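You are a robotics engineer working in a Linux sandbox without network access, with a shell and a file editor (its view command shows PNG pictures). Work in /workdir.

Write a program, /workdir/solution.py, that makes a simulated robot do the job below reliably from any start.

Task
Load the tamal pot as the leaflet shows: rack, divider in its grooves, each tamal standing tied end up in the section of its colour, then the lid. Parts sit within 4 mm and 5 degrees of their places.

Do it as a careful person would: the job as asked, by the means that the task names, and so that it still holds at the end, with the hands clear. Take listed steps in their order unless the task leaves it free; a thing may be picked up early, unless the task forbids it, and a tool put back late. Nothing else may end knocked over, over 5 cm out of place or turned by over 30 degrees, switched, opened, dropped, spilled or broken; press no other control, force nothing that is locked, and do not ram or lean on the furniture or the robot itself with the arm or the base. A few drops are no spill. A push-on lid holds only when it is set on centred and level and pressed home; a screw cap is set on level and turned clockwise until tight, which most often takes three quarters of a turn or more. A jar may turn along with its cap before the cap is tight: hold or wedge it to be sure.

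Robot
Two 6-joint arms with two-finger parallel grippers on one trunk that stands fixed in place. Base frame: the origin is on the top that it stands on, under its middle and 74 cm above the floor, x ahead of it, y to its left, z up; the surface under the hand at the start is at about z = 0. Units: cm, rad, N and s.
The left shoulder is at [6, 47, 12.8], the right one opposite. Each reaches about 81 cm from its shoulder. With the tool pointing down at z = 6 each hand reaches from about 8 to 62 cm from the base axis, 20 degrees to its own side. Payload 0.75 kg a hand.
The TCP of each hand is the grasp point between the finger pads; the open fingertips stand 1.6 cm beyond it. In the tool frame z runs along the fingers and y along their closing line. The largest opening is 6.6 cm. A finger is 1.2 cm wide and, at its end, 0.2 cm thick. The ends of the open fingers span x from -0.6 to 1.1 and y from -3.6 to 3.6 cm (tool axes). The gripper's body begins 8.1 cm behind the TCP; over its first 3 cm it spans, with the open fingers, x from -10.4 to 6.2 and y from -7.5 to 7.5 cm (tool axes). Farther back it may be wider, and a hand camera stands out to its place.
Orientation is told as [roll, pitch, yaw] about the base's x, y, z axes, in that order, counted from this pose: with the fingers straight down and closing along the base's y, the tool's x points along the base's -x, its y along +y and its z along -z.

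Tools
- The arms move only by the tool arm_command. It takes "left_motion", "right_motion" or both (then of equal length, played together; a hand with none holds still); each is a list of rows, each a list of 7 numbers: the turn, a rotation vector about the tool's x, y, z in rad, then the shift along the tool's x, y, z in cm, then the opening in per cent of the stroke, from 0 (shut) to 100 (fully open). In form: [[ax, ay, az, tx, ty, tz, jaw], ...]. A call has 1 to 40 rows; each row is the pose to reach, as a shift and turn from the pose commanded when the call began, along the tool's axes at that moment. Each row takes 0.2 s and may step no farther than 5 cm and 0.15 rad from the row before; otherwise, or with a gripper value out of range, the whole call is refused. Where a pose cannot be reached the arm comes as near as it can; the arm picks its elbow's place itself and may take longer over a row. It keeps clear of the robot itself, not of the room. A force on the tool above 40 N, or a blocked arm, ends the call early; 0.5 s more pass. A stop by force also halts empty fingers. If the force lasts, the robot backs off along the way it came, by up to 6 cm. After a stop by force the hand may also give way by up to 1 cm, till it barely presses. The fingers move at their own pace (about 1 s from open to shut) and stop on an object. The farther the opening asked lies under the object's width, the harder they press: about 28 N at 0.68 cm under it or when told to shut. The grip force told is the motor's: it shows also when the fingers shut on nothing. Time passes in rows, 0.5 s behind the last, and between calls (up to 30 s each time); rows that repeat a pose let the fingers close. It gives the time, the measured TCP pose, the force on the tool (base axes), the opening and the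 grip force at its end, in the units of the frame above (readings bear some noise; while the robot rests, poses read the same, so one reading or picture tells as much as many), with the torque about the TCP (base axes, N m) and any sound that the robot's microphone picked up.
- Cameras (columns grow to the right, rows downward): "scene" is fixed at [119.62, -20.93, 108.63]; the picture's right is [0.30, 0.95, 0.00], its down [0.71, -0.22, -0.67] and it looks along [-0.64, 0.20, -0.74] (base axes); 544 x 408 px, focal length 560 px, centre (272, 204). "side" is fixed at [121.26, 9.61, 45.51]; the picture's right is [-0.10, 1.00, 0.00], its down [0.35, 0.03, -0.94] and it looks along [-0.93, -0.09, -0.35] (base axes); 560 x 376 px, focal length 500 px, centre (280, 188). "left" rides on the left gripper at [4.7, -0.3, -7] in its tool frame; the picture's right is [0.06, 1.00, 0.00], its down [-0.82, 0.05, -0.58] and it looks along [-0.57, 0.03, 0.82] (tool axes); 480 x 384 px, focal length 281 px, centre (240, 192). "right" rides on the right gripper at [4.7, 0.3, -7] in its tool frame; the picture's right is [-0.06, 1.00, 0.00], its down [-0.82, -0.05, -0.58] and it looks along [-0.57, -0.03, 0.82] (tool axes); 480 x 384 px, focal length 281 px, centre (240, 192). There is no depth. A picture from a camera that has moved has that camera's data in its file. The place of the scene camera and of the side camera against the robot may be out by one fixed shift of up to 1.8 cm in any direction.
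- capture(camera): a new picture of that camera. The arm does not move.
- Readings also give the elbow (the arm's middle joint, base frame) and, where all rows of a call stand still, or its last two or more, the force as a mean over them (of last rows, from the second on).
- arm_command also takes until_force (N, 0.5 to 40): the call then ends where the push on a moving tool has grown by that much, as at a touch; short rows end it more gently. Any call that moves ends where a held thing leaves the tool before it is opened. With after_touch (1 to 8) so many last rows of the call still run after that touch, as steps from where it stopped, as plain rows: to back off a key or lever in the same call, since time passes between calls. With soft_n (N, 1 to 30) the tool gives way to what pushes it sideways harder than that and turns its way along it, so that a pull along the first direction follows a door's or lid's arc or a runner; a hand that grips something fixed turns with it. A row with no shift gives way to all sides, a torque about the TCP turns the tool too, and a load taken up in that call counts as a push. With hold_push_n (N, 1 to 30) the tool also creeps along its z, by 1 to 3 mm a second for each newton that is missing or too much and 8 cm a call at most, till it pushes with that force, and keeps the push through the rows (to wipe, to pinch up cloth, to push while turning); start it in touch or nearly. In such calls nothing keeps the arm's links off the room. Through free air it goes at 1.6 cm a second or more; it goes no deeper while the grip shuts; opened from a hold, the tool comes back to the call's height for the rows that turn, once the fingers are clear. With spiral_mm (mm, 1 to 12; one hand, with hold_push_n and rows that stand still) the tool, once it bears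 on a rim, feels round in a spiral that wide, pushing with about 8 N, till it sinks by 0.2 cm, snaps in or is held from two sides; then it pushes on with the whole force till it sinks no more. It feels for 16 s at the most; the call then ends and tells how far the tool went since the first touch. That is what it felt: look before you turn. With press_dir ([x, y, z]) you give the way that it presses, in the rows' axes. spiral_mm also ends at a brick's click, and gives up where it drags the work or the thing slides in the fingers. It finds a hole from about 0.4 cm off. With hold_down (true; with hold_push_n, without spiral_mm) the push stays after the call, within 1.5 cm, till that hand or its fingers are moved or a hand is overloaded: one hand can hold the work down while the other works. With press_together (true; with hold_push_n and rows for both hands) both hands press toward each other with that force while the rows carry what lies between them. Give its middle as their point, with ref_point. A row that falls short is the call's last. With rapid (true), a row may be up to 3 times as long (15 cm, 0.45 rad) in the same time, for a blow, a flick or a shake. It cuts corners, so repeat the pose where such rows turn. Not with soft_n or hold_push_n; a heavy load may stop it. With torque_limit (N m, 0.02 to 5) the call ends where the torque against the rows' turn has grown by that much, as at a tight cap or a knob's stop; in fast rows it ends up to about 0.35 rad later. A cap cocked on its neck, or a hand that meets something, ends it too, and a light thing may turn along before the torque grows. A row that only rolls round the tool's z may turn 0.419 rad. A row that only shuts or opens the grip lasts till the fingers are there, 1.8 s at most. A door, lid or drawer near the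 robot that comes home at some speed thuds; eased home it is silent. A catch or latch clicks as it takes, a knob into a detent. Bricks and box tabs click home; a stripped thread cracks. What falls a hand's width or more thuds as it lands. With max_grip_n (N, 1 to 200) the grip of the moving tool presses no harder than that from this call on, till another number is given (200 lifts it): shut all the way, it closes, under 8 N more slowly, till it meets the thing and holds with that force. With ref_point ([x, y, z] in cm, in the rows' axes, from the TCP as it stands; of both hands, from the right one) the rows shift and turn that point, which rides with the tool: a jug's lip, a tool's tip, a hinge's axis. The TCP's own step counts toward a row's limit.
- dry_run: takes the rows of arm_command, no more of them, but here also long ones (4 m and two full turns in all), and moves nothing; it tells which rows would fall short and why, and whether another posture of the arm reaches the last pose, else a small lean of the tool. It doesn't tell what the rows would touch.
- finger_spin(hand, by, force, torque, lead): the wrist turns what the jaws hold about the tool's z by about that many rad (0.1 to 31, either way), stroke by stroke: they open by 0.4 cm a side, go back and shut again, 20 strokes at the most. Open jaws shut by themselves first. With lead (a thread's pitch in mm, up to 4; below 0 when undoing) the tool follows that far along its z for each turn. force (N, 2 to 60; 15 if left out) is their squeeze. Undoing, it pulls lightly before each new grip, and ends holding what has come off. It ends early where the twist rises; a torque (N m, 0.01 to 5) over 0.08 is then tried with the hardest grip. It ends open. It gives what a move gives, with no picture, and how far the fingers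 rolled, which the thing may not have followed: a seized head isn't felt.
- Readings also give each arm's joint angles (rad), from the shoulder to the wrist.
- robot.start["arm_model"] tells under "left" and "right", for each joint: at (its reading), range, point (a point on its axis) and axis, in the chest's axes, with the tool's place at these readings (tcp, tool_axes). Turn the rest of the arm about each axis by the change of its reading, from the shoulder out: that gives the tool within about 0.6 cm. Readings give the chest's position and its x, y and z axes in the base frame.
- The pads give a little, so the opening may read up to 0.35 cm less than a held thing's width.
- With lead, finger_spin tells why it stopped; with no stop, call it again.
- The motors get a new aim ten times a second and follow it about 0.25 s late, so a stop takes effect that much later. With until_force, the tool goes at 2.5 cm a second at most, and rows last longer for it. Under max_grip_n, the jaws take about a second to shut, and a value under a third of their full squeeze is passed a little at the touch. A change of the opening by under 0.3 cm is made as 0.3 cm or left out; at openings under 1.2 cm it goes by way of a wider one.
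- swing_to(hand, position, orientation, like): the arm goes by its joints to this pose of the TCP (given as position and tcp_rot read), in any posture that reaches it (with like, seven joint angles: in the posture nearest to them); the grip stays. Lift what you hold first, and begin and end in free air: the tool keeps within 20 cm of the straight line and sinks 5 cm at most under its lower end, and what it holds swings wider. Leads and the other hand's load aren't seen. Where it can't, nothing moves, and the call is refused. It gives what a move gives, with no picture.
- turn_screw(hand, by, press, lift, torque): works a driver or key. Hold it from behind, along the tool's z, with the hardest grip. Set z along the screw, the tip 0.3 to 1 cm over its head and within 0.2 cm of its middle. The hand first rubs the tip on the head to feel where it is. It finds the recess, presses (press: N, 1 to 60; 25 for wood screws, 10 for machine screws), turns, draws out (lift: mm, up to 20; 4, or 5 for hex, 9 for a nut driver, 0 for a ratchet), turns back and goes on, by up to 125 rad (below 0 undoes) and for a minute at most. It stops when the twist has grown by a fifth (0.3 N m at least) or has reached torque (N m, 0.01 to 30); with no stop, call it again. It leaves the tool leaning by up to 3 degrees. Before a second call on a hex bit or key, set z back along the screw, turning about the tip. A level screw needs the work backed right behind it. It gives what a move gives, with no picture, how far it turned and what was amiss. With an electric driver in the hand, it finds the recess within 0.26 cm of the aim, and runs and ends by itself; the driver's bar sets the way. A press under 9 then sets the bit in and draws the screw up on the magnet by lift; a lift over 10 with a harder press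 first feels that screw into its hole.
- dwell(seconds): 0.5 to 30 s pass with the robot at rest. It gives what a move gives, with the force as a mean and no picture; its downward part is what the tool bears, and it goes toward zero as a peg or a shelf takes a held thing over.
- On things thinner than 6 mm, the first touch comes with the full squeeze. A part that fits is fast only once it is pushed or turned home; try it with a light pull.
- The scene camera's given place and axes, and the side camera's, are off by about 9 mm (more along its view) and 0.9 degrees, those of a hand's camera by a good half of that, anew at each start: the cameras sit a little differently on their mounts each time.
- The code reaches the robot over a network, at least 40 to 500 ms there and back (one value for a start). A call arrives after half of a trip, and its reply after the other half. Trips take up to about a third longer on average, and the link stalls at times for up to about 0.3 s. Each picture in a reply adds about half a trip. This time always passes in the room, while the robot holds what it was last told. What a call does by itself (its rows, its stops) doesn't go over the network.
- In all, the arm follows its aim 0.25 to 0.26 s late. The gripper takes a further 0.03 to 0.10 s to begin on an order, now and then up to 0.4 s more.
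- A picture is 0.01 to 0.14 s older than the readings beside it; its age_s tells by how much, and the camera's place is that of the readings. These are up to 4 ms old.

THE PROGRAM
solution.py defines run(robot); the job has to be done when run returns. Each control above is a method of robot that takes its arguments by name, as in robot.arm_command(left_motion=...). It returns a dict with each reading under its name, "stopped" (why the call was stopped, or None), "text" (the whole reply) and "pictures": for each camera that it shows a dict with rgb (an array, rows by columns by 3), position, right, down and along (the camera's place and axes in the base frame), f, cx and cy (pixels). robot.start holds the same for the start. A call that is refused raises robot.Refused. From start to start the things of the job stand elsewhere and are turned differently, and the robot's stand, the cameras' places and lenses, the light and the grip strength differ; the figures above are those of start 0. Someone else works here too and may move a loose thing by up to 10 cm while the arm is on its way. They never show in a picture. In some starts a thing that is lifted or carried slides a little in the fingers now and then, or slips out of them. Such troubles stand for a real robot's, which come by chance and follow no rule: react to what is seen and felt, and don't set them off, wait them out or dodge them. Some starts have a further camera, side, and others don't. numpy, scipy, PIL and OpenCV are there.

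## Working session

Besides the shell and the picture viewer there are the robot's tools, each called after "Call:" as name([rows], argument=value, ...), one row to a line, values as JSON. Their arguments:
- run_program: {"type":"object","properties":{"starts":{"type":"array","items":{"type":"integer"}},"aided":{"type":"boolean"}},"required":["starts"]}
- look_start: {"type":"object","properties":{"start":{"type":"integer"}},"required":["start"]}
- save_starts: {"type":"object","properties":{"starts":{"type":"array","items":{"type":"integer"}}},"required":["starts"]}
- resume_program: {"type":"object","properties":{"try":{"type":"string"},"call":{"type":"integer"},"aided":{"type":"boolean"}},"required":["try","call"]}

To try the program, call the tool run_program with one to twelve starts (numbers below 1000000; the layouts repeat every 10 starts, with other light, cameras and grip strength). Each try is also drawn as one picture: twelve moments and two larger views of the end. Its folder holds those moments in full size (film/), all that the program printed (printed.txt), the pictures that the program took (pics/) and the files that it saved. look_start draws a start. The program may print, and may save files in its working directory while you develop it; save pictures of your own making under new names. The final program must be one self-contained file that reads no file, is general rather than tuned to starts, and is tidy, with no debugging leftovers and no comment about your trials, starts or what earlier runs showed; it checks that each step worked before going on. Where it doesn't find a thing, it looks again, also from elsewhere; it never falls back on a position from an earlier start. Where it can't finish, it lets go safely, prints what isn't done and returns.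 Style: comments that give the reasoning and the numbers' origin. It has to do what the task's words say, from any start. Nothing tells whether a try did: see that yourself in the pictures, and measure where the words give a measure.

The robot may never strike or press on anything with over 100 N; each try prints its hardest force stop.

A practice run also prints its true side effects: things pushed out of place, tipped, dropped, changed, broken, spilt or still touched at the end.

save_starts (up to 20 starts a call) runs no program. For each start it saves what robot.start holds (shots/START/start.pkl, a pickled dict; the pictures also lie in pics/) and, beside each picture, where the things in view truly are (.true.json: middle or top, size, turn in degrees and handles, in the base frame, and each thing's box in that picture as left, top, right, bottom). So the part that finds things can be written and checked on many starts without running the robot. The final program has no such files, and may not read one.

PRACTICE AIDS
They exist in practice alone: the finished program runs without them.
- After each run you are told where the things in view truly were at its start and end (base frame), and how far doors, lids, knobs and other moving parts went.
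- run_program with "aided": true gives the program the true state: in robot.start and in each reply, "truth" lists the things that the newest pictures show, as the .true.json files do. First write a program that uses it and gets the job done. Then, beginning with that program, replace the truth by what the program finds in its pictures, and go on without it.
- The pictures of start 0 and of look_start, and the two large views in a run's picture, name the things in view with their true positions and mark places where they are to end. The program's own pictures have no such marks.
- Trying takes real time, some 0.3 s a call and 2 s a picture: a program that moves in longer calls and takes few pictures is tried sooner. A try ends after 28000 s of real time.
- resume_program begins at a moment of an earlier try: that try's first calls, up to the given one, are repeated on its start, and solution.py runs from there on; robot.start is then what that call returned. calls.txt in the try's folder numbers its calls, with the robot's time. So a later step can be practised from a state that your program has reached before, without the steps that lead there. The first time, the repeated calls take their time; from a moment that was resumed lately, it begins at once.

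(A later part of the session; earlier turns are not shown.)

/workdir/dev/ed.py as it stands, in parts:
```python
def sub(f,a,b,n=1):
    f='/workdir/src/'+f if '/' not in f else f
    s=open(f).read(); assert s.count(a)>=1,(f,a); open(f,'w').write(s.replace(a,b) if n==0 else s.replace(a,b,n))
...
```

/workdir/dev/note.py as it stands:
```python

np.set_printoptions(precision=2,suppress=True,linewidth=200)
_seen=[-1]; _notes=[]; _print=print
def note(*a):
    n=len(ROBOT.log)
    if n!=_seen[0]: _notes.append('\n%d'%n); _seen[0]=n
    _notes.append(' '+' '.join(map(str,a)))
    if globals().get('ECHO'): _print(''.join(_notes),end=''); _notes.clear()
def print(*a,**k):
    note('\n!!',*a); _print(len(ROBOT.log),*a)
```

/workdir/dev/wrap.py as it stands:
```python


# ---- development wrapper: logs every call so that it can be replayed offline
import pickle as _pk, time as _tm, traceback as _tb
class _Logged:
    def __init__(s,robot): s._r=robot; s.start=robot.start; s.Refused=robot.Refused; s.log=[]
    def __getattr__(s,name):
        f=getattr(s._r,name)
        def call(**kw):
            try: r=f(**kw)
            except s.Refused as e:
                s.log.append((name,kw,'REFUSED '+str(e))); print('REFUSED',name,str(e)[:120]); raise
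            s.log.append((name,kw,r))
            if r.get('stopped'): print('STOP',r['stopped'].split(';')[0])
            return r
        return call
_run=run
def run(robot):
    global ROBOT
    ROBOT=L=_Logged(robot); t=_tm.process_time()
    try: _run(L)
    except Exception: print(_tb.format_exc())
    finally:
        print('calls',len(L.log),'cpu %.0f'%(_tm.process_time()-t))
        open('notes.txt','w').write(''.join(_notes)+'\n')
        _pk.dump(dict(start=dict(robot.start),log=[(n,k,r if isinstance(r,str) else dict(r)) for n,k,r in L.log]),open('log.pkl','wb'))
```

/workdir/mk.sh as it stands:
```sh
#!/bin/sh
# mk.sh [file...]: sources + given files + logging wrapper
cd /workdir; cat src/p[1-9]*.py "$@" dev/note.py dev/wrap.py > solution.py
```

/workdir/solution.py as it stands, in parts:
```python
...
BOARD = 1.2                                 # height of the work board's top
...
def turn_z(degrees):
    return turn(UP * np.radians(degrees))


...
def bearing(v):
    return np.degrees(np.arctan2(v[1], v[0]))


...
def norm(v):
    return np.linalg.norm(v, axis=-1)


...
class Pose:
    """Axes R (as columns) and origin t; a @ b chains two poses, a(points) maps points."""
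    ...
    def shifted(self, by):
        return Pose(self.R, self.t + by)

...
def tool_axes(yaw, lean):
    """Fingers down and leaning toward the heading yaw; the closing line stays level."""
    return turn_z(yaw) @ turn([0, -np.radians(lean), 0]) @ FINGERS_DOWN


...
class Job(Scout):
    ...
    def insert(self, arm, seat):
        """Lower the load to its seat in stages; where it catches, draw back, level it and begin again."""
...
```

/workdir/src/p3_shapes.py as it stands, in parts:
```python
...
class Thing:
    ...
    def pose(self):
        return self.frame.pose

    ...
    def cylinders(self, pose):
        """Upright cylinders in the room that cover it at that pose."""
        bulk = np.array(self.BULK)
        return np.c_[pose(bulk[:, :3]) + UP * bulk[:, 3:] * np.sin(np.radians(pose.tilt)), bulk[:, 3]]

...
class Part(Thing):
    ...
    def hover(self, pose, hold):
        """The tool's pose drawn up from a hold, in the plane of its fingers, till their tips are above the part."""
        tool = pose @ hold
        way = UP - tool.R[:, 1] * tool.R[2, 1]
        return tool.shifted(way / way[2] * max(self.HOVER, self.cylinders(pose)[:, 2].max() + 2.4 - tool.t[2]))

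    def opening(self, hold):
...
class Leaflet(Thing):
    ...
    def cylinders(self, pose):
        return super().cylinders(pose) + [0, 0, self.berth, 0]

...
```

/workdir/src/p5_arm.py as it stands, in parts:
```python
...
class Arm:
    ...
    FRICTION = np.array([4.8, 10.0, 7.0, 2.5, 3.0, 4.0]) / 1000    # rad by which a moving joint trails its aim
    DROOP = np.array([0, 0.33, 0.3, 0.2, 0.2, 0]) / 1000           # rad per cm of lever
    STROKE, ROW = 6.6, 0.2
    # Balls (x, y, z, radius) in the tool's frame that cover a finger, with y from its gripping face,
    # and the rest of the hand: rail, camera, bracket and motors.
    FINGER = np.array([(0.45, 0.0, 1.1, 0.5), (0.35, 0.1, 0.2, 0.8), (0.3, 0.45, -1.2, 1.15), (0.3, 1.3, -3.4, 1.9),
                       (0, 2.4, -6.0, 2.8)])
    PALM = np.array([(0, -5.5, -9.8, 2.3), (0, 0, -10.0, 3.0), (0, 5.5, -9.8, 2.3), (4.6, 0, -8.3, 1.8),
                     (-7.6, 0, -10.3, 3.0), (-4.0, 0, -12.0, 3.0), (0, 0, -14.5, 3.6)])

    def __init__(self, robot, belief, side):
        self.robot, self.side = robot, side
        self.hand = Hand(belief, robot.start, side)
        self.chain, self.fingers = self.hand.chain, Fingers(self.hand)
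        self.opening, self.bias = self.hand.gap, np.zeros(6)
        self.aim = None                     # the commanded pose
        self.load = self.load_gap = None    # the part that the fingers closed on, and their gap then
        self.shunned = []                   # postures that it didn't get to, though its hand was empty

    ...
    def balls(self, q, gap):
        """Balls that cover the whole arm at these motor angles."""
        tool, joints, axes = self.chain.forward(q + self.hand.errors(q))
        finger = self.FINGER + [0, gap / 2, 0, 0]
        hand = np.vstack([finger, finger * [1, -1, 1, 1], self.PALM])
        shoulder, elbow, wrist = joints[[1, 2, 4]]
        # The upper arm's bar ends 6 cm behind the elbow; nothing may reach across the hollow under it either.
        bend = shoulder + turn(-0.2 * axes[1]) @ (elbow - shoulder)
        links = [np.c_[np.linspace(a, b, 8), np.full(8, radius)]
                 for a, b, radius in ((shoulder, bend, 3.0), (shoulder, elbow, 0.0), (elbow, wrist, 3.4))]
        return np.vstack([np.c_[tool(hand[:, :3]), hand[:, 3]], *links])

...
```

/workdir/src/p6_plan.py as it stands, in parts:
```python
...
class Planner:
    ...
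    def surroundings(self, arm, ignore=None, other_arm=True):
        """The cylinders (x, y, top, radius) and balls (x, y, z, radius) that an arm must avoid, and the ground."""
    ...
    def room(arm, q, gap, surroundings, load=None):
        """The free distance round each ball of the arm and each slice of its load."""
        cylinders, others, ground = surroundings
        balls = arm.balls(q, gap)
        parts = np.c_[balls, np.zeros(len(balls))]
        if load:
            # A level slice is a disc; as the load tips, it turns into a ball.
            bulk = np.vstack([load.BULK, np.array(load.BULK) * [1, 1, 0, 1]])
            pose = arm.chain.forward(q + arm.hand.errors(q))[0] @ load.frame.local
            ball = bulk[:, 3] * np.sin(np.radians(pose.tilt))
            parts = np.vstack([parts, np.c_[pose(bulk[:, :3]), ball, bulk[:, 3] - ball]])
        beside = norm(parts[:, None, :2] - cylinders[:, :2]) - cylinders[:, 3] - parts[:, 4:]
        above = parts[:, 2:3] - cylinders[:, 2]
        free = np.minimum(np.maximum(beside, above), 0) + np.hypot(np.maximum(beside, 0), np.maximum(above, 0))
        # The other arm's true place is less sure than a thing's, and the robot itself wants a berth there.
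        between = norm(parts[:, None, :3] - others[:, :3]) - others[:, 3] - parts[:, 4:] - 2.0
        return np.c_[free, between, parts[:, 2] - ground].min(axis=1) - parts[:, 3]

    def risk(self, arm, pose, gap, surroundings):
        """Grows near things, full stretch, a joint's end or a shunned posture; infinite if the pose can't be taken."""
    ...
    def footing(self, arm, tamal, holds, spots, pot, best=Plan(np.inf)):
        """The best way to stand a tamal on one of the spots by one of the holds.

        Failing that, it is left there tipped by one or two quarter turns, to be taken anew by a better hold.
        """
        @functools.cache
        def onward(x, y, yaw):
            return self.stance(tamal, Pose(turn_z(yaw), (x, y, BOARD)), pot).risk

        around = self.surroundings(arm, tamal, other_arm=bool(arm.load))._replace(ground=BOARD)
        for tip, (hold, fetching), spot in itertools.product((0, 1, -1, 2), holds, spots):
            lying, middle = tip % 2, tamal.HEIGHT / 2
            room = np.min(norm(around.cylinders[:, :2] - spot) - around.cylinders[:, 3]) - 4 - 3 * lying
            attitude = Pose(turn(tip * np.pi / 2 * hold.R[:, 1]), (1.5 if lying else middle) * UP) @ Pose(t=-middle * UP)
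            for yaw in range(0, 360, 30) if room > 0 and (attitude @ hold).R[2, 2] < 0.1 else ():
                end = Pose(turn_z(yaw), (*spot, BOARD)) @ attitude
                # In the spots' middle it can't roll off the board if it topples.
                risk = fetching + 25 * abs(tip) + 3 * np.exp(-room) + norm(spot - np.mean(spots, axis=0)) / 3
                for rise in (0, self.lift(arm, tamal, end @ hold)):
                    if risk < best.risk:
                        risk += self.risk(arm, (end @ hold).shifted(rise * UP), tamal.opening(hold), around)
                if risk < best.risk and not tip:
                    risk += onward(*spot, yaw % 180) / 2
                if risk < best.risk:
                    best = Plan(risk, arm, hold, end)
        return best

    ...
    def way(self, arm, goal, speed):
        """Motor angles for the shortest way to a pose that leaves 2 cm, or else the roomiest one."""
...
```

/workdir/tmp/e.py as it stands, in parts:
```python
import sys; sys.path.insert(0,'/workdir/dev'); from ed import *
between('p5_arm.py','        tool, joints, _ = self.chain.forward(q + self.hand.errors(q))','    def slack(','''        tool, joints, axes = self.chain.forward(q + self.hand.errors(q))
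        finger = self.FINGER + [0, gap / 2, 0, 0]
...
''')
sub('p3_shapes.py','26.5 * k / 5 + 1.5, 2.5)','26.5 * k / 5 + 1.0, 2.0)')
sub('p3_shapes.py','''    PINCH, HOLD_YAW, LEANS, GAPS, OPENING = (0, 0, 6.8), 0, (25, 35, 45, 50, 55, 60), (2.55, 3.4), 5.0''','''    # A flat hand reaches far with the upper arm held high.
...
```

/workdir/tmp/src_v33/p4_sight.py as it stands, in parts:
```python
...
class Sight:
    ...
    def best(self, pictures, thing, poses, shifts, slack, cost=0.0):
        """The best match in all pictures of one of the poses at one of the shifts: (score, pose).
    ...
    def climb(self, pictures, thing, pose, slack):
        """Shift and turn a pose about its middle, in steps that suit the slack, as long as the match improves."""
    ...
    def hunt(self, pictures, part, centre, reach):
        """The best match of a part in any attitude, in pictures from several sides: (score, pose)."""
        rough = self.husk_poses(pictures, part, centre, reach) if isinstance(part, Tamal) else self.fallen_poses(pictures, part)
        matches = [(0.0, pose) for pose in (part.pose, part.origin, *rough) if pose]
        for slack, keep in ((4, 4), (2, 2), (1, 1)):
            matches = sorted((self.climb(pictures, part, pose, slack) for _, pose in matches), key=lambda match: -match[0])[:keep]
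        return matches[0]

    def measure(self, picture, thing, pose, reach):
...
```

```bash
cd /workdir && cat src/p7_scout.py
```

```text
# ---------------------------------------------------------------- looking

class Scout:
    """Keeps the belief true to the room, and moves the empty hands to look where it has to."""
    WORK_AREA = (np.array([35.0, 0.0, 0.0]), 45.0)      # middle and radius of all that either arm reaches
    VIEWS = ((0, 0), (0, 50), (-25, 0), (0, -50))       # lean and heading; at a lean of -25 the camera looks straight down

    def __init__(self, robot):
        self.robot, self.belief, self.things = robot, Belief(), []
        self.arms = [Arm(robot, self.belief, side) for side in ("left", "right")]
        self.sight, self.planner = Sight(self.belief, self.things, self.arms), Planner(self.things, self.arms)
        self.cameras = {name: Frame(self.belief, camera_reading(data), spread_of(1.5, 0.8, 0.8))
                        for name, data in robot.start["pictures"].items() if name in ("scene", "side")}
        self.pot, self.leaflet = Pot("pot"), Leaflet("leaflet")
        self.rack, self.divider, self.lid = Rack("rack"), Divider("divider"), Lid("lid")
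        self.large = (self.pot, self.rack, self.divider, self.lid, self.leaflet)
        self.tamales = [Tamal(colour) for colour in COLOURS for _ in range(3)]
        self.calibrated, self.tuned = set(), set()      # arms whose camera's seat is known; whose joints' errors are too
        self.sure = set()       # things that a hand's camera has found, and that have been left alone since

    def other(self, arm):
        return self.arms[arm is self.arms[0]]

    def nearest_arm(self, place):
        return min(self.arms, key=lambda arm: norm(place - arm.chain.shoulder))

    def in_pot(self, part):
        return self.pot.pose.inverse() @ part.pose

    def over_pot(self, place):
        return self.pot in self.things and norm((place - self.pot.pose.t)[:2]) < Pot.BEAD + 0.5

    def put(self, thing, pose, spread, parent=None):
        """Believe that a thing has this pose in the room; from now on it moves with the parent."""
        local = parent.pose.inverse() @ pose if parent else pose
        if thing.frame is None:
            thing.frame = Frame(self.belief, local, spread, parent)
        thing.frame.seat(local, spread, parent)
        if thing not in self.things:
            self.things.append(thing)

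    def lose(self, thing):
        """No longer count on a thing's pose, which is kept only as a place to begin the search."""
        self.put(thing, thing.pose, spread_of(1, 1, 1))
        self.things.remove(thing)
        self.sure.discard(thing)

    # ------------------------------------------------------------ in one picture

    def doubt(self, picture, thing):
        """How far (cm) and by what turn (degrees) a thing may lie from where the picture should show it."""
        pose, twists = thing.frame.locate()
        twists = twists - picture.camera.locate()[1]
        shifts = twists[3:] + np.cross(twists[:3].T, pose(6 * UP)).T
        P = self.belief.P
        return np.sqrt(np.linalg.eigvalsh(shifts @ P @ shifts.T)[-1]), np.degrees(np.sqrt(twists[2] @ P @ twists[2]))

    def accept(self, picture, thing, pose):
        """Fit a thing near a pose. Gives the share of its outline that matches, or 0 if the belief rejects it."""
        before = self.belief.x.copy(), self.belief.P.copy()
        share, surprise = self.sight.fit(picture, thing, pose)
        note(thing.name, 'sh%.2f su%.1f' % (share, surprise), '' if share > thing.SHARE and surprise < 7 else 'REJ')  #D
        if share > thing.SHARE and surprise < 7:
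            return share
        self.belief.x, self.belief.P = before
        return 0

    def see(self, picture, thing):
        """Refine a thing's pose, as accept does. Gives 0 if the picture doesn't show it where it is believed to be."""
        shift, swing = self.doubt(picture, thing)
        # A hand that isn't calibrated yet sees things askew and at another height.
        rough = shift > 1.2
        matches = [self.sight.search(picture, thing, thing.pose.shifted(rise * UP), 0.2 + 3 * shift, min(8, 3 * swing, thing.SYMMETRY))
                   for rise in ((-3, -1.5, 0, 1.5, 3) if rough else (0,))]
        if rough:
            matches = [self.sight.climb([picture], thing, pose, 2) for _, pose in matches]
        score, pose = max(matches, key=lambda match: match[0])
        note('|see d%.2f sc%.2f' % (shift, score), '' if score > thing.SCORE else thing.name + ' NO')  #D
        return score > thing.SCORE and self.accept(picture, thing, pose)

    def discover(self, picture, thing, centre, reach, least=0.0):
        """Look for a standing thing anywhere within reach of a place; the match has to score that much at least."""
        yaw = thing.pose.yaw if thing.frame else 0.0
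        for score, pose in self.sight.scan(picture, thing, centre, reach, yaw):
            note('|disc', thing.name, 'sc%.2f' % score, pose.t[:2])  #D
            # From afar, chance matches reach 0.5 and true ones 0.6 or more.
            if score < max(least, thing.SCORE + 0.1 if picture.fingers else 0.55):
                break
            before = thing.frame and (thing.pose, thing.frame.parent, thing in self.things)
            self.put(thing, pose, spread_of([4, 4, 0.03], 0.1, 10 if thing.SYMMETRY else 0.1))
            if self.accept(picture, thing, pose):
                return True
            if before:
                self.put(thing, before[0], spread_of([0.5, 0.5, 0.1], 0.5, 2), before[1])
            if not (before and before[2]):
                self.things.remove(thing)
        return False

    def match_load(self, arm, pictures, pose, coarse=1):
        """The best match of the load if it has slid from that pose, and swung about the closing line: (score, pose)."""
        part, tool, step = arm.load, arm.pose, 0.1 * coarse
        closing, steps = tool.R[:, 1], np.arange(-14, 15)
        shifts = grid(np.arange(-1.2, 1.21, step), np.arange(-2.4, 0.81, step)) @ [np.cross(closing, UP), UP]
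        poses = [pose.swung(closing * angle, tool(part.PAD)) for angle in np.radians(steps * coarse ** 2)]
        return self.sight.best(pictures, part, poses, shifts, coarse, 0.06 * (norm(shifts) + 0.15 * np.abs(steps)[:, None]))

    def see_load(self, arm, pictures):
        """Find how the load lies in the fingers."""
        part, tool = arm.load, arm.pose
        score, pose = self.match_load(arm, pictures, part.pose)
        if part.origin.tilt > 20:
            # Taken up lying, it may have swung right round to hang by its weight.
            match = self.match_load(arm, pictures, self.match_load(arm, pictures, part.pose, 3)[1])
            note('|swing sc%.2f tilt %.0f' % (match[0], match[1].tilt))  #D
            if match[0] > max(score + 0.1, part.SCORE):
                score, pose = match
                self.put(part, pose, spread_of(0.2, 2, 2), arm.hand)
        change = tool.inverse() @ pose @ part.frame.local.inverse()
        moved = norm(change(part.PAD) - part.PAD) + 0.15 * change.tilt
        note('|load sc%.2f ang%.0f' % (score, change.tilt), change(part.PAD) - part.PAD)  #D
        if score < part.SCORE:
            return False
        slide, swing = 0.06 + moved / 2, np.radians(0.6 + 3 * moved)
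        part.frame.loosen([slide, 0.02, slide, 0.003, swing, 0.003])
        guess, seen = tool.inverse() @ pose, False
        for picture in pictures:
            seen = self.accept(picture, part, part.pose if seen else arm.pose @ guess) or seen
        return seen

    def calibrate(self, arm, picture):
        """Find the camera's seat from where it shows the fingers."""
        shifts = grid(*[np.arange(-1.2, 1.21, 0.1)] * 3)
        scores = self.sight.scores(picture, arm.fingers, arm.pose, shifts, 1)
        if self.accept(picture, arm.fingers, arm.pose.shifted(shifts[scores >= 0.97 * scores.max()].mean(axis=0))):
            self.calibrated.add(arm)

    # ------------------------------------------------------------ from several places

    def travel(self, arm, goal):
        arm.drive(self.planner.way(arm, goal, 12.0 if arm.load else 20.0))

    def make_way(self, arm, place):
        if norm((arm.pose.t - place)[:2]) < 20:
            self.travel(arm, self.planner.parking(arm, place))

    def fixed_picture(self, name):
        return Picture(self.robot.capture(camera=name)["pictures"][name], self.cameras[name])

    def view(self, arm, target, distance=26.0, lean=0, aside=0, keep_off=None):
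        """Bring a hand's camera to bear on a point, and take a picture."""
        arm.opening = arm.STROKE
        self.travel(arm, self.planner.viewpoint(arm, target, distance, lean, aside, keep_off))
        picture = arm.look()
        if arm not in self.calibrated:
            self.calibrate(arm, picture)
        return picture

    def views(self, place):
        """Pictures of a place from several sides, as far as they can be had."""
        arm = self.nearest_arm(place)
        target = self.pot.pose(9 * UP) if self.over_pot(place) else place * [1, 1, 0] + (BOARD + 4) * UP
        with contextlib.suppress(Failed):
            self.make_way(self.other(arm), place)
        for lean, aside in self.VIEWS:
            with contextlib.suppress(Failed):
                yield self.view(arm, target, 26, lean, aside)

    def leads(self, thing):
        """Places to look for a thing: where it was, where the fixed cameras show its like, then all over."""
        if thing.frame:
            yield thing.pose(thing.HEIGHT / 2 * UP)
        if thing.origin:
            yield from (thing.origin.t, self.pot.pose.t)
        for name in self.cameras:
            for _, pose in self.sight.scan(self.fixed_picture(name), thing, *self.WORK_AREA)[:2]:
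                yield pose.t
        yield from grid((8, 30, 52), (-22, 0, 22), [BOARD])

    def hunt(self, pictures, part, place):
        """Look for a part that may have fallen into any attitude."""
        score, pose = self.sight.hunt(pictures, part, place, 16)
        note('|hunt', part.name, 'sc%.2f' % score, pose.t, 'axis', pose.R[:, 2])  #D
        if score < part.SCORE + 0.05:
            return False
        if isinstance(part, Tamal) and pose.tilt < 8:
            # It can't rest at so small a tilt. Of its turn, only a quarter turn shows.
            upright = [Pose(turn_z((part.origin or part.pose).yaw + by), pose(6 * UP) - 6 * UP) for by in (0, 90)]
            pose = max(upright, key=lambda pose: self.sight.climb(pictures, part, pose, 1)[0])
        inside = self.over_pot(pose(part.HEIGHT / 2 * UP))
        self.put(part, pose, spread_of(0.25, 2, 5), self.pot.frame if inside else None)
        return True

    def find(self, thing):
        """Make sure of a thing's pose with a hand's camera."""
        may_have_fallen = isinstance(thing, Part) and thing.frame
        # One picture doesn't tell whether a tamal stands in the tray, on it or beside the board.
        needs_hunt = may_have_fallen and isinstance(thing, Tamal)
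        if needs_hunt:
            self.lose(thing)
        for place in self.leads(thing):
            stills = []
            for picture in self.views(place):
                share = thing in self.things and self.see(picture, thing)
                # A fair match may lie at a wrong turn: the rack's outer holes repeat every 20 degrees.
                if not needs_hunt and (share > 0.8 or self.discover(picture, thing, place, 15) or share):
                    self.sure.add(thing)
                    return
                # Things that are known nearby tell just where the camera was.
                for near in sorted(self.sure, key=lambda near: norm(near.pose.t - place))[:3]:
                    self.see(picture, near)
                stills.append(picture.still())
            if may_have_fallen and len(stills) > 1 and self.hunt(stills, thing, place):
                self.sure.add(thing)
                return
        raise Missing(f"the {thing.name} is nowhere to be seen")

    def glance(self):
        """Keep track from afar of the large things outside the pot, since someone may move them."""
        picture = self.fixed_picture("scene")
        for thing in self.large:
            if thing not in self.things and not thing.origin:
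                self.discover(picture, thing, *self.WORK_AREA)
            elif thing in self.things and not thing.frame.parent:
                score = self.sight.search(picture, thing, thing.pose, 1.0)[0]
                note('|glance', thing.name, '%.2f' % score)  #D
                if score < 0.5 and self.discover(picture, thing, thing.pose.t, 12, score + 0.15):
                    self.sure.discard(thing)

    # ------------------------------------------------------------ getting to know the place

    def begin(self):
        """Find the large things roughly, from afar."""
        pictures = [Picture(self.robot.start["pictures"][name], camera) for name, camera in self.cameras.items()]
        for thing in self.large:
            any(self.discover(picture, thing, *self.WORK_AREA) for picture in pictures)
        for arm in self.arms:
            arm.fix_aim()

    def tune(self, arm):
        """Calibrate an arm on the pot from three sides. A false match in one picture shows as a poor one in the others."""
        for least, turned in ((0.75, 0), (0.65, 20), (0.55, -20)):
            before = self.belief.x.copy(), self.belief.P.copy()
            self.calibrated.discard(arm)
            shares = [self.see(self.view(arm, self.pot.pose.t + 9 * UP, distance, lean, aside + turned), self.pot)
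                      for distance, lean, aside in ((24, 0, 0), (30, 20, 35), (32, 30, -10))]
            if arm in self.calibrated and min(shares) > least:
                self.tuned.add(arm)
                return
            note('|RETUNE')  #D
            self.belief.x, self.belief.P = before
        self.lose(self.pot)
        raise Failed(f"the {arm.side} hand's camera doesn't show the pot and its fingers as it should")

    def survey(self):
        """Calibrate each arm, and count the tamales."""
        if self.pot not in self.things:
            self.find(self.pot)
        for arm in sorted(set(self.arms) - self.tuned, key=lambda arm: norm(self.pot.pose.t - arm.pose.t)):
            self.tune(arm)
        self.sure.add(self.pot)
        while missing := [tamal for tamal in self.tamales if tamal not in self.things]:
            first = max(missing, key=lambda tamal: tamal.colour == "red")     # red is the surest from afar
            self.find(first)
            for aside in (-25, 25):
                known = [tamal for tamal in self.tamales if tamal in self.things]
                centre = np.mean([tamal.pose.t for tamal in known], axis=0)
                picture = self.view(self.nearest_arm(centre), centre + 5 * UP, aside=aside)
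                for tamal in self.tamales:
                    if not (tamal in known and self.see(picture, tamal)):
                        self.discover(picture, tamal, centre, 15)
        self.square_tamales(picture)

    def square_tamales(self, picture):
        """Take the tamales' turn from the tray's rows; their nearly round outlines only tell the wider side."""
        steps = np.array([a.pose.t - b.pose.t for a, b in itertools.combinations(self.tamales, 2)])
        steps = steps[norm(steps) < 1.25 * np.sort(norm(steps))[5]]
        row = np.degrees(np.angle(np.sum((steps[:, 0] + 1j * steps[:, 1]) ** 4))) / 4
        yaw = max((row, row + 90), key=lambda yaw: sum(
            self.sight.search(picture, tamal, Pose(turn_z(yaw), tamal.pose.t), 0.2)[0] for tamal in self.tamales))
        note('|yaw', yaw)  #D
        for tamal in self.tamales:
            tamal.frame.reorient(turn_z(yaw), spread_of(0, 0.3, 1.5))
            tamal.frame.loosen(spread_of([0.25, 0.25, 0], 0, 0))
            # The tray is part of the board; its pockets lie 6.5 cm apart.
            self.planner.fixtures.append((*tamal.pose.t[:2], BOARD + Tamal.POCKET, 4.7))
        self.sure.update(self.tamales)
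```

```bash
cd /workdir && cat src/p8_job.py
```

```text
# ---------------------------------------------------------------- the job

class Job(Scout):
    PATIENCE = 14       # steps in a row that bring no part home

    def __init__(self, robot):
        super().__init__(robot)
        self.batches = [[self.rack], [self.divider], *(self.tamales[k:k + 3] for k in (0, 3, 6)), [self.lid]]
        self.done, self.surveyed = set(), False
        self.stirred = False    # whether the tamales in the pot need another look

    # ------------------------------------------------------------ taking and letting go

    def post_watcher(self, arm, part, hold, end, target):
        """A load hides its goal from its own hand's camera, so the other hand watches from the side."""
        poses = [(pose @ hold).shifted(rise * UP) for pose in (part.pose, end) for rise in (0, max(part.LIFT, 8))]
        angles = [q for q in map(arm.reach, poses) if q is not None] + [arm.hand.q]
        keep_off = np.vstack([arm.balls(q, part.OPENING) for q in angles] + [(*target + 7 * UP, 9)])
        return self.view(self.other(arm), target, 30, 30, 0, keep_off)

    def pick(self, arm, part, hold):
        """Close on a part and lift it; gives how far it has slid in the fingers.

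        It is looked at again at each step, since it may have been moved.
        """
        arm.opening = part.opening(hold)
        self.travel(arm, part.hover(part.pose, hold))
        self.sure.discard(part)
        if not self.see(arm.look(), part):
            raise Failed(f"the {part.name} is no longer where it was")
        arm.settle(part.hover(part.pose, hold), part.PAD, 0.25)
        arm.move(part.pose @ hold, speed=6.0)
        self.see(arm.look(), part)
        arm.settle(part.pose @ hold, part.PAD, 0.13, 5)
        gap = arm.grip(0.0, part.FORCE)
        note('|gap', gap)  #D
        if not part.GAPS[0] < gap < part.GAPS[1]:
            raise Failed(f"the fingers didn't close on the {part.name}")
        aside = 0 * UP if part.frame.parent or part in self.tamales else self.planner.sidestep(arm, part)
        arm.load, arm.load_gap, part.origin = part, gap, part.pose.shifted(aside)
        self.put(part, part.pose, spread_of(0.15, 1.5, 1.5), arm.hand)
        pinch = part.frame.local.inverse()(part.PAD)
        way = [1.2 * UP] * bool(aside.any()) + [aside + self.planner.lift(arm, part, arm.pose) * UP]
        arm.move(*map(arm.pose.shifted, way), speed=7.0)
        self.check_load(arm, [arm.look()])
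        return norm(part.frame.local(pinch) - part.PAD)

    def check_load(self, arm, pictures):
        """A tamal may be hard to see down in the pot, but it keeps the fingers apart."""
        part = arm.load
        note('|gap', arm.hand.gap)  #D
        if not arm.holding:
            raise Failed(f"the {part.name} has slipped out")
        if not self.see_load(arm, pictures) and not isinstance(part, Tamal):
            raise Failed(f"the {part.name} isn't seen in the fingers")

    def carrying(self, arm, pose):
        """The tool's pose that gives the load this pose."""
        return pose @ arm.load.frame.local.inverse()

    def let_go(self, arm, pose, parent=None):
        """Open, and draw the fingers up off the load, which comes to rest at that pose."""
        part, arm.load = arm.load, None
        self.put(part, pose, spread_of([0.2, 0.2, 0.1], 1, 2), parent)
        arm.grip(max(part.OPENING, arm.hand.gap + 1.15))
        arm.move(part.hover(pose, pose.inverse() @ arm.pose), speed=6.0)

    def arrived(self, arm, pose, goal):
        """Whether the load, at that pose, has come down to its goal. One that is held up also wedges the fingers apart."""
        return (arm.holding and arm.hand.gap < arm.load_gap + 0.4
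                and pose.t[2] < goal.t[2] + arm.load.HANG and (goal.inverse() @ pose).tilt < 3.5)

    def set_down(self, arm, pose):
        """Bring the load to rest at a pose on the board, or where it was taken from."""
        part = arm.load
        self.see_load(arm, [arm.look()])
        if norm((part.pose.t - pose.t)[:2]) > 1.5:
            tool = self.carrying(arm, pose)
            self.travel(arm, tool.shifted(self.planner.lift(arm, part, tool) * UP))
            self.see_load(arm, [arm.look()])
        # A tamal may catch on its pocket's edge; then it is raised and lowered again.
        for attempt in range(3):
            if attempt:
                arm.move(arm.pose.shifted(2.5 * UP), speed=5.0)
            for height in (2.5, -0.1):
                if part.pose.t[2] > pose.t[2] + height:
                    self.see(self.other(arm).look(), part)
                    arm.settle(self.carrying(arm, pose).shifted((part.pose.t[2] - pose.t[2]) * UP), part.frame.local.t, 0.18, 3)
                    with contextlib.suppress(Failed):
                        arm.move(self.carrying(arm, pose).shifted(height * UP), speed=4.0, learn=False, until_force=12)
                    self.see_load(arm, [arm.look()])
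            note('|down', part.pose.t - pose.t, (pose.inverse() @ part.pose).tilt)  #D
            if not arm.holding or self.arrived(arm, part.pose, pose):
                break
        self.let_go(arm, pose, self.pot.frame if self.over_pot(pose.t) else None)

    def free(self, arm):
        """Leave the hand empty, open and raised, whatever has gone wrong. A load goes back where it came from."""
        if arm.holding:
            with contextlib.suppress(Failed):
                self.set_down(arm, arm.load.origin)
        if arm.holding:
            with contextlib.suppress(Failed):
                arm.move(arm.pose.shifted((BOARD - arm.load.pose.t[2]) * UP), speed=3.0, learn=False, until_force=10)
        if arm.load:
            self.lose(arm.load)
            arm.load = None
        with contextlib.suppress(Failed):
            if arm.opening == 0:
                arm.grip(max(Tamal.OPENING, arm.hand.gap + 1.15))
            if arm.pose.t[2] < 16:
                arm.move(arm.pose.shifted(5 * UP), speed=6.0)

    # ------------------------------------------------------------ into the pot; poses are in the pot's frame

    def watch(self, arm, entering=False):
        """Look at the load and the pot from both hands."""
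        pictures = [self.other(arm).look(), arm.look()]
        self.pot.frame.loosen(spread_of([0.03, 0.03, 0], 0, 0.2))
        if not any([self.see(picture, self.pot) for picture in pictures]) and entering:
            self.sure.discard(self.pot)
            raise Failed("the pot is no longer where it was")
        if arm.load is self.divider:
            self.rack.frame.loosen(spread_of([0.08, 0.08, 0], 0.2, 0.5))
            for picture in pictures:
                self.see(picture, self.rack)
        self.check_load(arm, pictures)
        pose = self.in_pot(arm.load)  #D
        note('|at', pose.t, 'tilt', np.degrees(pose.R[:2, 2]), 'yaw %.1f' % pose.yaw, arm.reply[arm.side + '_force'])  #D

    def loading(self, arm, pose):
        return self.carrying(arm, self.pot.pose @ pose)

    def staged(self, arm, seat, stage):
        """The load's pose at the end of a stage."""
        outward = -unit(seat.R @ arm.load.frame.local.inverse().t * [1, 1, 0])
        place = self.in_pot(self.rack)(Rack.HEIGHT * UP) if stage.on_post else seat.t
        return Pose(turn(np.cross(UP, outward) * np.radians(stage.tilt)) @ seat.R,
                    place * [1, 1, 0] + stage.shift * outward + stage.height * UP)

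    def sink(self, arm, start, end, circle):
        """Lower the load. Circling lets it find its way past an edge before it bears on it hard."""
        if circle:
            count, angles = int((start.t[2] - end.t[2]) / 0.05), [arm.hand.q]
            for k in range(1, count + 1):
                pose = start.toward(end, k / count).shifted(circle * min(1, k / 3, (count - k) / 3) * heading(55 * k))
                angles.append(arm.hand.angles_for(self.loading(arm, pose), angles[-1]))
                if angles[-1] is None:
                    raise Failed(f"the {arm.side} arm can't reach into the pot")
            arm.drive(angles[1:], learn=False)
            return
        # The arm gives 7 N for each cm that it is held up, so a long way down needs a guard.
        guard = dict(until_force=18) if start.t[2] - end.t[2] > 3 else {}
        for _ in range(3):
            arm.move(self.loading(arm, end), speed=5.0, learn=False, **guard)
            if abs(self.in_pot(arm.load).t[2] - end.t[2]) < 0.25:
                return

    def land(self, arm, seat):
        """Set the load down from just above its seat. True if it has come to rest there."""
        part, last = arm.load, arm.load.STAGES[-1]
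        arm.settle(self.loading(arm, self.staged(arm, seat, last)), part.frame.local.t, part.PLAY, 3)
        for _ in range(2):
            for _ in range(5):
                arm.move(self.loading(arm, seat), speed=3.0, learn=False)
                miss = self.in_pot(part).t - seat.t
                note('|land', miss)  #D
                if miss[2] < 0.4 * part.HANG and norm(miss[:2]) < part.PLAY:
                    break
            if last.watched:
                self.watch(arm)
            if not self.arrived(arm, self.in_pot(part), seat):
                return False
            if norm((self.in_pot(part).t - seat.t)[:2]) < part.PLAY + 0.06:
                break
        return True

    def insert(self, arm, seat):
        """Lower the load to its seat in stages; where it catches, draw back, level it and begin again."""
        part, entry = arm.load, arm.load.STAGES[0]
        self.travel(arm, self.loading(arm, self.staged(arm, seat, entry)))
        for attempt in range(part.ATTEMPTS):
            self.watch(arm, entering=True)
            start = self.staged(arm, seat, entry)
            arm.settle(self.loading(arm, start), part.frame.local.t, part.AIM)
            for stage in part.STAGES[1:]:
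                end = self.staged(arm, seat, stage)
                note('|to', end.t)  #D
                self.sink(arm, start, end, stage.circle * (1 + attempt / 10))
                if stage.watched:
                    self.watch(arm)
                if not self.arrived(arm, self.in_pot(part), end):
                    break
                start = end
            else:
                if self.land(arm, seat):
                    return
            note('|CAUGHT')  #D
            arm.move(arm.pose.shifted((entry.height - self.in_pot(part).t[2]) * UP), speed=4.0)
        raise Failed(f"the {part.name} doesn't go in")

    # ------------------------------------------------------------ the steps

    def load(self, part, plan):
        """Bring a part home, and see that it sits right once the fingers are off it."""
        _, arm, hold, seat = plan
        note('\n== %s risk %.1f %s yaw %.0f lean %.0f seat %.0f' % (part.name, plan.risk, arm.side, bearing((part.pose @ hold).R[:, 1]) - 90, 180 - hold.tilt, seat.yaw), part.pose.t)  #D
        if not self.see(self.post_watcher(arm, part, hold, self.pot.pose @ seat, self.pot.pose(12 * UP)), self.pot):
            self.sure.discard(self.pot)
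            raise Failed("the pot is no longer where it was")
        if self.pick(arm, part, hold) > 0.9:
            raise Failed(f"the {part.name} has slid too far to be put in")
        self.stirred = part in self.tamales
        self.insert(arm, seat)
        pose = self.in_pot(part)
        self.let_go(arm, self.pot.pose @ Pose(turn_z(pose.yaw), (*pose.t[:2], part.REST)), self.pot.frame)
        seen = [self.see(picture, part) for picture in (self.other(arm).look(), arm.look())]
        pose = self.in_pot(part)
        note('|home', pose.t, 'tilt', np.degrees(pose.R[:2, 2]), 'yaw %.1f' % pose.yaw)  #D
        if not any(seen) or not part.is_home(pose):
            raise Failed(f"the {part.name} isn't seen to sit right")
        self.done.add(part)
        self.stirred = part in self.tamales and self.done.issuperset(self.tamales)

    def rescue(self, tamal):
        """Stand a tamal that can't go straight into the pot on a free spot of the board. False if it can't be had."""
        # The board has no hollows, so what lies between two things' places is on it.
        places = [self.pot.pose.t] + [(part.origin or part.pose).t for part in (self.rack, self.divider, self.lid) if part.frame]
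        spots = [(a + b)[:2] / 2 for a, b in itertools.combinations_with_replacement(places, 2)]
        risk, arm, hold, end = self.planner.rescue(tamal, spots, self.pot)
        if arm:
            note('\n== RESCUE %s risk %.1f %s lean %.0f at %.1f tool' % (tamal.name, risk, arm.side, 180 - hold.tilt, hold(tamal.PAD)[2]), (tamal.pose @ hold).R[:, 2], 'end', end.t, end.tilt, (end @ hold).R[:, 2])  #D
            self.post_watcher(arm, tamal, hold, end, end.t + 5 * UP)
            self.pick(arm, tamal, hold)
            # It swings in the fingers as it comes off its support, so the true hold may call for another end.
            self.set_down(arm, self.planner.footing(arm, tamal, [(tamal.frame.local.inverse(), 0)], spots, self.pot).end or end)
        return bool(arm)

    def inspect(self):
        """See that the tamales in the pot still stand in their places; any other is to be done again."""
        unseen = self.done.intersection(self.tamales)
        for picture in self.views(self.pot.pose.t) if unseen else ():
            self.see(picture, self.pot)
            for tamal in [tamal for tamal in self.tamales if tamal in unseen]:
                tamal.frame.loosen(spread_of([0.1, 0.1, 0], 1, 0))
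                if self.see(picture, tamal) and tamal.is_home(self.in_pot(tamal)):
                    unseen.remove(tamal)
            if not unseen:
                break
        self.done -= unseen
        self.sure -= unseen
        self.stirred = False

    def allot_slots(self, batch):
        """Fill a row from far to near, so that the hand never passes low over the earlier ones."""
        section = self.pot.pose @ batch[0].section
        free = [slot for slot in Tamal.SLOTS if slot not in [tamal.slot for tamal in self.done.intersection(batch)]]
        for tamal in set(batch) - self.done:
            shoulder = self.nearest_arm(tamal.pose.t).chain.shoulder
            if tamal.frame.parent:
                tamal.slot = min(free, key=lambda slot: norm(section((*slot, 0)) - tamal.pose.t))
            else:
                tamal.slot = max(free, key=lambda slot: norm(section((*slot, 0)) - shoulder))

    def step(self):
        """Do the next thing that the leaflet's order and the present state call for."""
        if not self.surveyed:
            self.survey()
            self.surveyed = True
        self.glance()
        batch = next(batch for batch in self.batches if not self.done.issuperset(batch))
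        waiting = [part for part in batch if part not in self.done]
        for thing in (self.pot, *waiting):
            if thing not in self.sure:
                self.find(thing)
        tamales = batch[0] in self.tamales
        if tamales:
            self.allot_slots(batch)
        for part in waiting:
            if part.is_home(self.in_pot(part)):
                self.done.add(part)
                return
        strays = [part for part in waiting if tamales and (part.frame.parent or part.pose.tilt > 20)]
        if any(self.rescue(tamal) for tamal in strays):
            return
        if self.stirred:
            self.inspect()
            return
        plans = {part: self.planner.stance(part, part.pose, self.pot) for part in waiting if part not in strays}
        # One that has been handled before may stand less safely, so it goes first.
        part = min(plans, key=lambda part: plans[part].risk - 20 * bool(part.origin), default=None)
        if part and plans[part].arm:
            self.load(part, plans[part])
        elif not (tamales and any(self.rescue(tamal) for tamal in plans)):
            self.sure -= set(waiting)
            if tamales:
                # Those of another colour may be in the way, and the order among tamales does no harm.
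                self.batches.remove(batch)
                self.batches.insert(-1, batch)
            # The elbow passes close over the leaflet, whose bulk is drawn generously.
            self.leaflet.berth = max(-0.5, self.leaflet.berth - 0.5)
            raise Failed(f"no arm can take the {waiting[0].name}")

    def work(self):
        idle = most = 0
        while self.lid not in self.done and idle < self.PATIENCE:
            try:
                self.step()
            except Failed as trouble:
                note('\nTROUBLE')  #D
                print(f"Beginning anew: {trouble}.")
                for arm in self.arms:
                    self.free(arm)
            idle = 0 if len(self.done) > most else idle + 1
            most = max(most, len(self.done))

    def finish(self):
        """Take the hands away, and tell how far the job has got."""
        for arm in self.arms:
            self.free(arm)
            with contextlib.suppress(Failed):
                self.make_way(arm, self.pot.pose.t if self.pot.frame else self.WORK_AREA[0])
        undone = [part.name for batch in self.batches for part in batch if part not in self.done]
        print("Not in place: " + ", ".join(undone) + "." if undone else "The pot is loaded and closed.")


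def run(robot):
    job = Job(robot)
    job.begin()
    try:
        job.work()
    except Missing as missing:
        print(f"Giving up: {missing}.")
    job.finish()
```

```bash
cd /workdir && cat tmp/selfc.py; cat tmp/hunttest.py; cat dev/faults.py; ls runs
```

```text
import sys,pickle,glob,re,numpy as np
G={}; exec(open('/workdir/tmp/final_v30.py').read(),G)
Pose,UP,norm=G['Pose'],G['UP'],G['norm']
np.set_printoptions(precision=1,suppress=True)
def measures(ch,q,gap):
    tool,j,ax=ch.forward(q); A=G['Arm']
    f=A.FINGER+[0,gap/2,0,0]; h=np.vstack([f,f*[1,-1,1,1],A.PALM]); c=tool(h[:,:3])
    sh,el=j[1],j[2]
    base=norm((c-sh)[:,:2])-h[:,3]
    d=el-sh; t=np.clip((c-sh)@d/(d@d),0,1); up=norm(c-sh-t[:,None]*d)-h[:,3]
    return base.min(),int(base.argmin()),c[base.argmin(),2],up.min(),int(up.argmin())
ok=[]
for run in sorted(glob.glob('/workdir/runs/03[1-3]*'))+sorted(glob.glob('/workdir/runs/029*')):
    try: D=pickle.load(open(run+'/log.pkl','rb'))
    except FileNotFoundError: continue
    ch={s:G['Chain'](D['start'],s) for s in('left','right')}; last=None
    for i,(n,k,r) in enumerate(D['log']):
        if n!='arm_command' or isinstance(r,str): continue
        s='left' if 'left_motion' in k else 'right'; q=np.array(r[s+'_joint angles'])[G['Chain'].JOINTS]
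        m=measures(ch[s],q,r[s+'_finger_gap'])
        if 'out of reach' in r['text']:
            why=re.search(r'\(row \d+: (.*?)\)',r['text']); 
            if last is None or norm(q-last)>0.05: print(run[-10:],i+1,s,np.array(m),q,why and why.group(1)[:70])
            last=q
        else: ok.append((m[0],m[3],'029' in run))
ok=np.array(ok); print('ok base',np.percentile(ok[:,0],[0,.1,1,5]),'upper',np.percentile(ok[:,1],[0,.1,1,5]))
o=ok[ok[:,2]>0]; print('normal base',np.percentile(o[:,0],[0,.1,1,5]),'upper',np.percentile(o[:,1],[0,.1,1,5]))
import sys,pickle,glob,numpy as np
run=glob.glob(f'/workdir/runs/{sys.argv[1]}*')[0]; at=int(sys.argv[2])
D=pickle.load(open(run+'/log.pkl','rb'))
sys.path.insert(0,'/workdir/dev'); from state import End,Refused,Mock
G={}; src=run+'/solution.py'; exec(compile(open(src).read().split('# ---- development wrapper')[0],src,'exec'),G)
Pose,turn_z,UP=G['Pose'],G['turn_z'],G['UP']
np.set_printoptions(precision=2,suppress=True)
oc=G['Sight'].climb
def c(s,pictures,thing,pose,slack):
    r=oc(s,pictures,thing,pose,slack)
    if len(M.log)==at: print(slack,'from',pose.t,pose.R[:,2],'->','%.2f'%r[0],r[1].t,r[1].R[:,2],'yaw %.0f'%r[1].yaw,flush=True)
    return r
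G['Sight'].climb=c
G['_print']=lambda *a,**k:None
M=G['ROBOT']=Mock(D,at,lambda:None)
try: G['run'](M)
except End: pass


# ---- development only: let go of a load on purpose, to exercise the recovery
_rng=None; _faults=[]
_travel=Scout.travel
P_NEAR,P_FAR,P_STEEL,MOST=0.3,0.0,0.15,3
def _faulty_travel(self,arm,goal):
    global _rng
    if _rng is None: _rng=np.random.default_rng(int(abs(sum(self.robot.start['left_position']))*1000+abs(sum(self.robot.start['pictures']['scene']['position']))*1000))
    part=arm.load
    if not part or len(_faults)>=MOST or part in _faults: return _travel(self,arm,goal)
    angles=self.planner.way(arm,goal,12.0); u=_rng.random(); k=None
    far=np.array([norm((arm.chain.forward(q)[0].t-arm.chain.forward(angles[0])[0].t)[:2]) for q in angles])
    if isinstance(part,Tamal):
        if u<P_NEAR: k=int(np.argmax(far>_rng.uniform(0.3,2.5)))
        elif u<P_NEAR+P_FAR: k=int(np.argmax(far>far.max()*_rng.uniform(0.3,0.99)))
    elif u<P_STEEL: k=int(len(angles)*_rng.uniform(0.1,0.45))
    if k is None: return arm.drive(angles)
    _faults.append(part)
    arm.drive(angles[:k+1])
    print('INJECT',part.name,part.pose.t.round(1))
    arm.opening=arm.hand.gap+1.3; arm.send([arm.aim]*4)
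    arm.opening=0.0; arm.send([arm.aim]*4)
    arm.fix_aim()
    raise Failed('injected slip')
Scout.travel=_faulty_travel
029_start3
029_start30
029_start31
029_start32
029_start35
029_start36
029_start38
030_start40
030_start41
030_start42
030_start43
030_start44
030_start45
031_start20
031_start21
031_start22
031_start24
031_start25
031_start26
032_start2
032_start4
032_start5
032_start7
032_start8
032_start9
033_start10
033_start11
033_start12
033_start16
033_start3
033_start7
```

```bash
cd /workdir && cat > tmp/e34.py <<'EOF'
import sys; sys.path.insert(0,'/workdir/dev')
from ed import *
# 1
sub('p6_plan.py','''        around = self.surroundings(arm, tamal, other_arm=bool(arm.load))._replace(ground=BOARD)
        for tip,''','''        @functools.cache
        def retake(x, y, toward_foot):
            """A hand that leans toward a lying tamal's foot stays above the board as it stands it up."""
            poses = [Pose(tool_axes(toward_foot, lean), (x, y, BOARD + 2.3)) for lean in (15, 45)]
            alone = around._replace(balls=around.balls[:0])
            return min(50, *(self.risk(each, pose, arm.STROKE, alone) for each in self.arms for pose in poses))

        around = self.surroundings(arm, tamal, other_arm=bool(arm.load))._replace(ground=BOARD)
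        for tip,''')
sub('p6_plan.py','''                if risk < best.risk and not tip:
                    risk += onward(*spot, yaw % 180) / 2
''','''                if risk < best.risk and tip != 2:
                    risk += (retake(*spot, 15 * round(bearing(-end.R[:, 2]) / 15)) if lying else onward(*spot, yaw % 180)) / 2
''')
# 2
sub('p4_sight.py','''        for slack, keep in ((4, 4), (2, 2), (1, 1)):
            matches = sorted((self.climb(pictures, part, pose, slack) for _, pose in matches), key=lambda match: -match[0])[:keep]
        return matches[0]
''','''        for slack, turns, keep in ((4, [0], 4), (2, [0], 2), (1, {0, part.SYMMETRY / 2}, 1)):
            matches = [self.climb(pictures, part, pose @ Pose(turn_z(by)), slack) for _, pose in matches for by in turns]
            # Few things come to rest on their heads, so that takes a clearly better match.
            matches = sorted(matches, key=lambda match: -match[0] * (0.85 if match[1].tilt > 120 else 1))[:keep]
        return matches[0]
''')
# 3
sub('p3_shapes.py','''        return tool.shifted(way / way[2] * max(self.HOVER, self.cylinders(pose)[:, 2].max() + 2.4 - tool.t[2]))
''','''        least = self.HOVER + 4 * np.sin(np.radians(pose.tilt))     # the camera has to take in all of a lying part
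        return tool.shifted(way / way[2] * max(least, self.cylinders(pose)[:, 2].max() + 2.4 - tool.t[2]))
''')
# 4
sub('p6_plan.py','''        return np.c_[free, between, parts[:, 2] - ground].min(axis=1) - parts[:, 3]
''','''        # Nor does it let the hand come much within 8 cm of the axis of its own shoulder.
        own = np.where(np.arange(len(parts)) < arm.HAND_BALLS, norm(parts[:, :2] - arm.chain.shoulder[:2]) - 7.5, np.inf)
        return np.c_[free, between, own, parts[:, 2] - ground].min(axis=1) - parts[:, 3]
''')
sub('p5_arm.py','''(0, 0, -14.5, 3.6)])
''','''(0, 0, -14.5, 3.6)])
    HAND_BALLS = 2 * len(FINGER) + len(PALM)
''')
sub('p5_arm.py','''"""Balls that cover the whole arm at these motor angles."""''','''"""Balls that cover the whole arm at these motor angles, the hand's first."""''')
EOF
python3 tmp/e34.py && ./mk.sh && python3 -m py_compile solution.py && cat dev/state.py | head -60; cat dev/replay.py | head -60
```

```text
"""state.get(RUN, n): replays a logged try up to call n with its own solution (or src) and gives (G, job, log)"""
import sys,pickle,glob,os,io,contextlib,numpy as np
class End(BaseException): pass
class Refused(Exception): pass
def side_of(k): return 'left' if 'left_motion' in k or k.get('hand')=='left' else 'right'
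class Mock:
    Refused=Refused
    def __init__(s,D,upto,hook=None): s.D=D; s.start=D['start']; s.log=[]; s.upto=upto; s.last=D['start']; s.hook=hook; s.extra=0
    def __getattr__(s,name):
        def call(**kw):
            L=s.D['log']
            if s.hook: s.hook()
            if len(s.log)>=min(s.upto,len(L)): raise End
            if name=='capture':
                while len(s.log)<len(L) and L[len(s.log)][0]!='capture':
                    s.log.append(L[len(s.log)])
                    if not isinstance(s.log[-1][2],str): s.last=s.log[-1][2]
                if len(s.log)>=len(L): raise End
            n,k,r=L[len(s.log)]
            if name!='capture' and n=='capture' and s.extra<12:
                s.extra+=1; return dict(s.last,stopped=None)
            s.extra=0
            if n!=name or k.get('camera')!=kw.get('camera'): print('DIVERGED at',len(s.log)+1,n,name,file=sys.stderr); raise End
            s.log.append((n,k,r))
            if isinstance(r,str): raise Refused(r)
            if name!='capture': s.last=r
            return r
        return call
def load(name,src=None):
    run=glob.glob(f'/workdir/runs/{name}*')[0]
    D=pickle.load(open(run+'/log.pkl','rb')); src=src or run+'/solution.py'
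    G={}; exec(compile(open(src).read().split('# ---- development wrapper')[0],src,'exec'),G)
    return G,D
def get(name,upto=10**6,src=None,quiet=True):
    G,D=load(name,src)
    G['ECHO']=not quiet; M=G['ROBOT']=Mock(D,upto); job=G['Job'](M)
    with contextlib.redirect_stdout(io.StringIO() if quiet else sys.stdout):
        try:
            if hasattr(job,"begin"): job.begin()
            job.work()
        except End: pass
        except G['Failed'] as e: print('failed',e,file=sys.stderr)
    return G,job,D
"""replay.py RUN [solution file] [call numbers to draw...]: runs a program against a logged try"""
import sys,pickle,glob,os,numpy as np,cv2
sys.path.insert(0,'/workdir'); from mont import mont
run=glob.glob(f'/workdir/runs/{sys.argv[1]}*')[0]; args=sys.argv[2:]
src=args.pop(0) if args and args[0].endswith('.py') else run+'/solution.py'
scale=float(os.environ.get('SC',1.3)); cols=int(os.environ.get('COLS',3))
want=[int(a) for a in args]
D=pickle.load(open(run+'/log.pkl','rb'))
sys.path.insert(0,'/workdir/dev'); from state import End,Refused,Mock
G={}; code=open(src).read().split('# ---- development wrapper')[0]; exec(compile(code,src,'exec'),G)
COL=[(0,255,255),(0,0,255),(255,255,0),(0,255,0),(255,0,255),(255,128,0),(255,255,255),(255,255,255),(255,255,255),(0,0,255)]+[(0,0,255)]*4
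last={}; ims=[]; labs=[]
oi=G['Picture'].__init__
def pi(s,*a,**k): oi(s,*a,**k); last['pic']=s; last['n']=len(M.log)
G['Picture'].__init__=pi
si=G['Sight'].__init__
def s2(s,*a,**k): si(s,*a,**k); last['S']=s
G['Sight'].__init__=s2
def draw():
    if last.get('pic') is None or last['n'] not in want: return
    pic,S=last['pic'],last['S']; last['pic']=None
    im=cv2.resize((pic.rgb[...,::-1]**0.85*255).astype(np.uint8),None,fx=scale,fy=scale,interpolation=cv2.INTER_CUBIC)
    if not os.environ.get('RAW'):
      for t in S.things+([pic.fingers] if pic.fingers else []):
        pose=t.pose; o=S.visible(pic,t,pose)
        if not len(o.points): continue
        at,n,d=S.drawn(pic,o,pose); cl=pic.clear(at)|(t is pic.fingers)
        for a,b,k,c,z in zip(at,n,o.kind,cl,d):
            if z<1 or not np.all(np.abs(a)<2000) or not c: continue
            p=(a+.5)*scale-.5; dot=k==G["LINE"] or k>=G["DOT"]
            cv2.line(im,tuple(np.int32(p*16)),tuple(np.int32((p+(0 if dot else 3)*b)*16)),COL[k],2 if dot else 1,cv2.LINE_AA,4)
    ims.append(im); labs.append(str(last['n']))
G['ECHO']=1
M=G['ROBOT']=Mock(D,max(want) if want else 10**6,draw)
try: G['run'](M)
except End: pass
except Exception:
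    import traceback; traceback.print_exc()
draw()
if ims: mont(ims,'/workdir/tmp/m.png',min(cols,len(ims)),1,labs)
```

```bash
cd /workdir && sed -i 's/^P_NEAR,P_FAR,P_STEEL,MOST=.*/P_NEAR,P_FAR,P_STEEL,MOST=0.3,0.0,0.1,2/' dev/faults.py && ./mk.sh dev/faults.py && python3 -m py_compile solution.py && rm -rf tmp/src_v34 && cp -r src tmp/src_v34 && rm -rf runs/031_* runs/032_* && df -h /workdir | tail -1
```

```text
/dev/vda        252G  4.0G   78G   5% /
```

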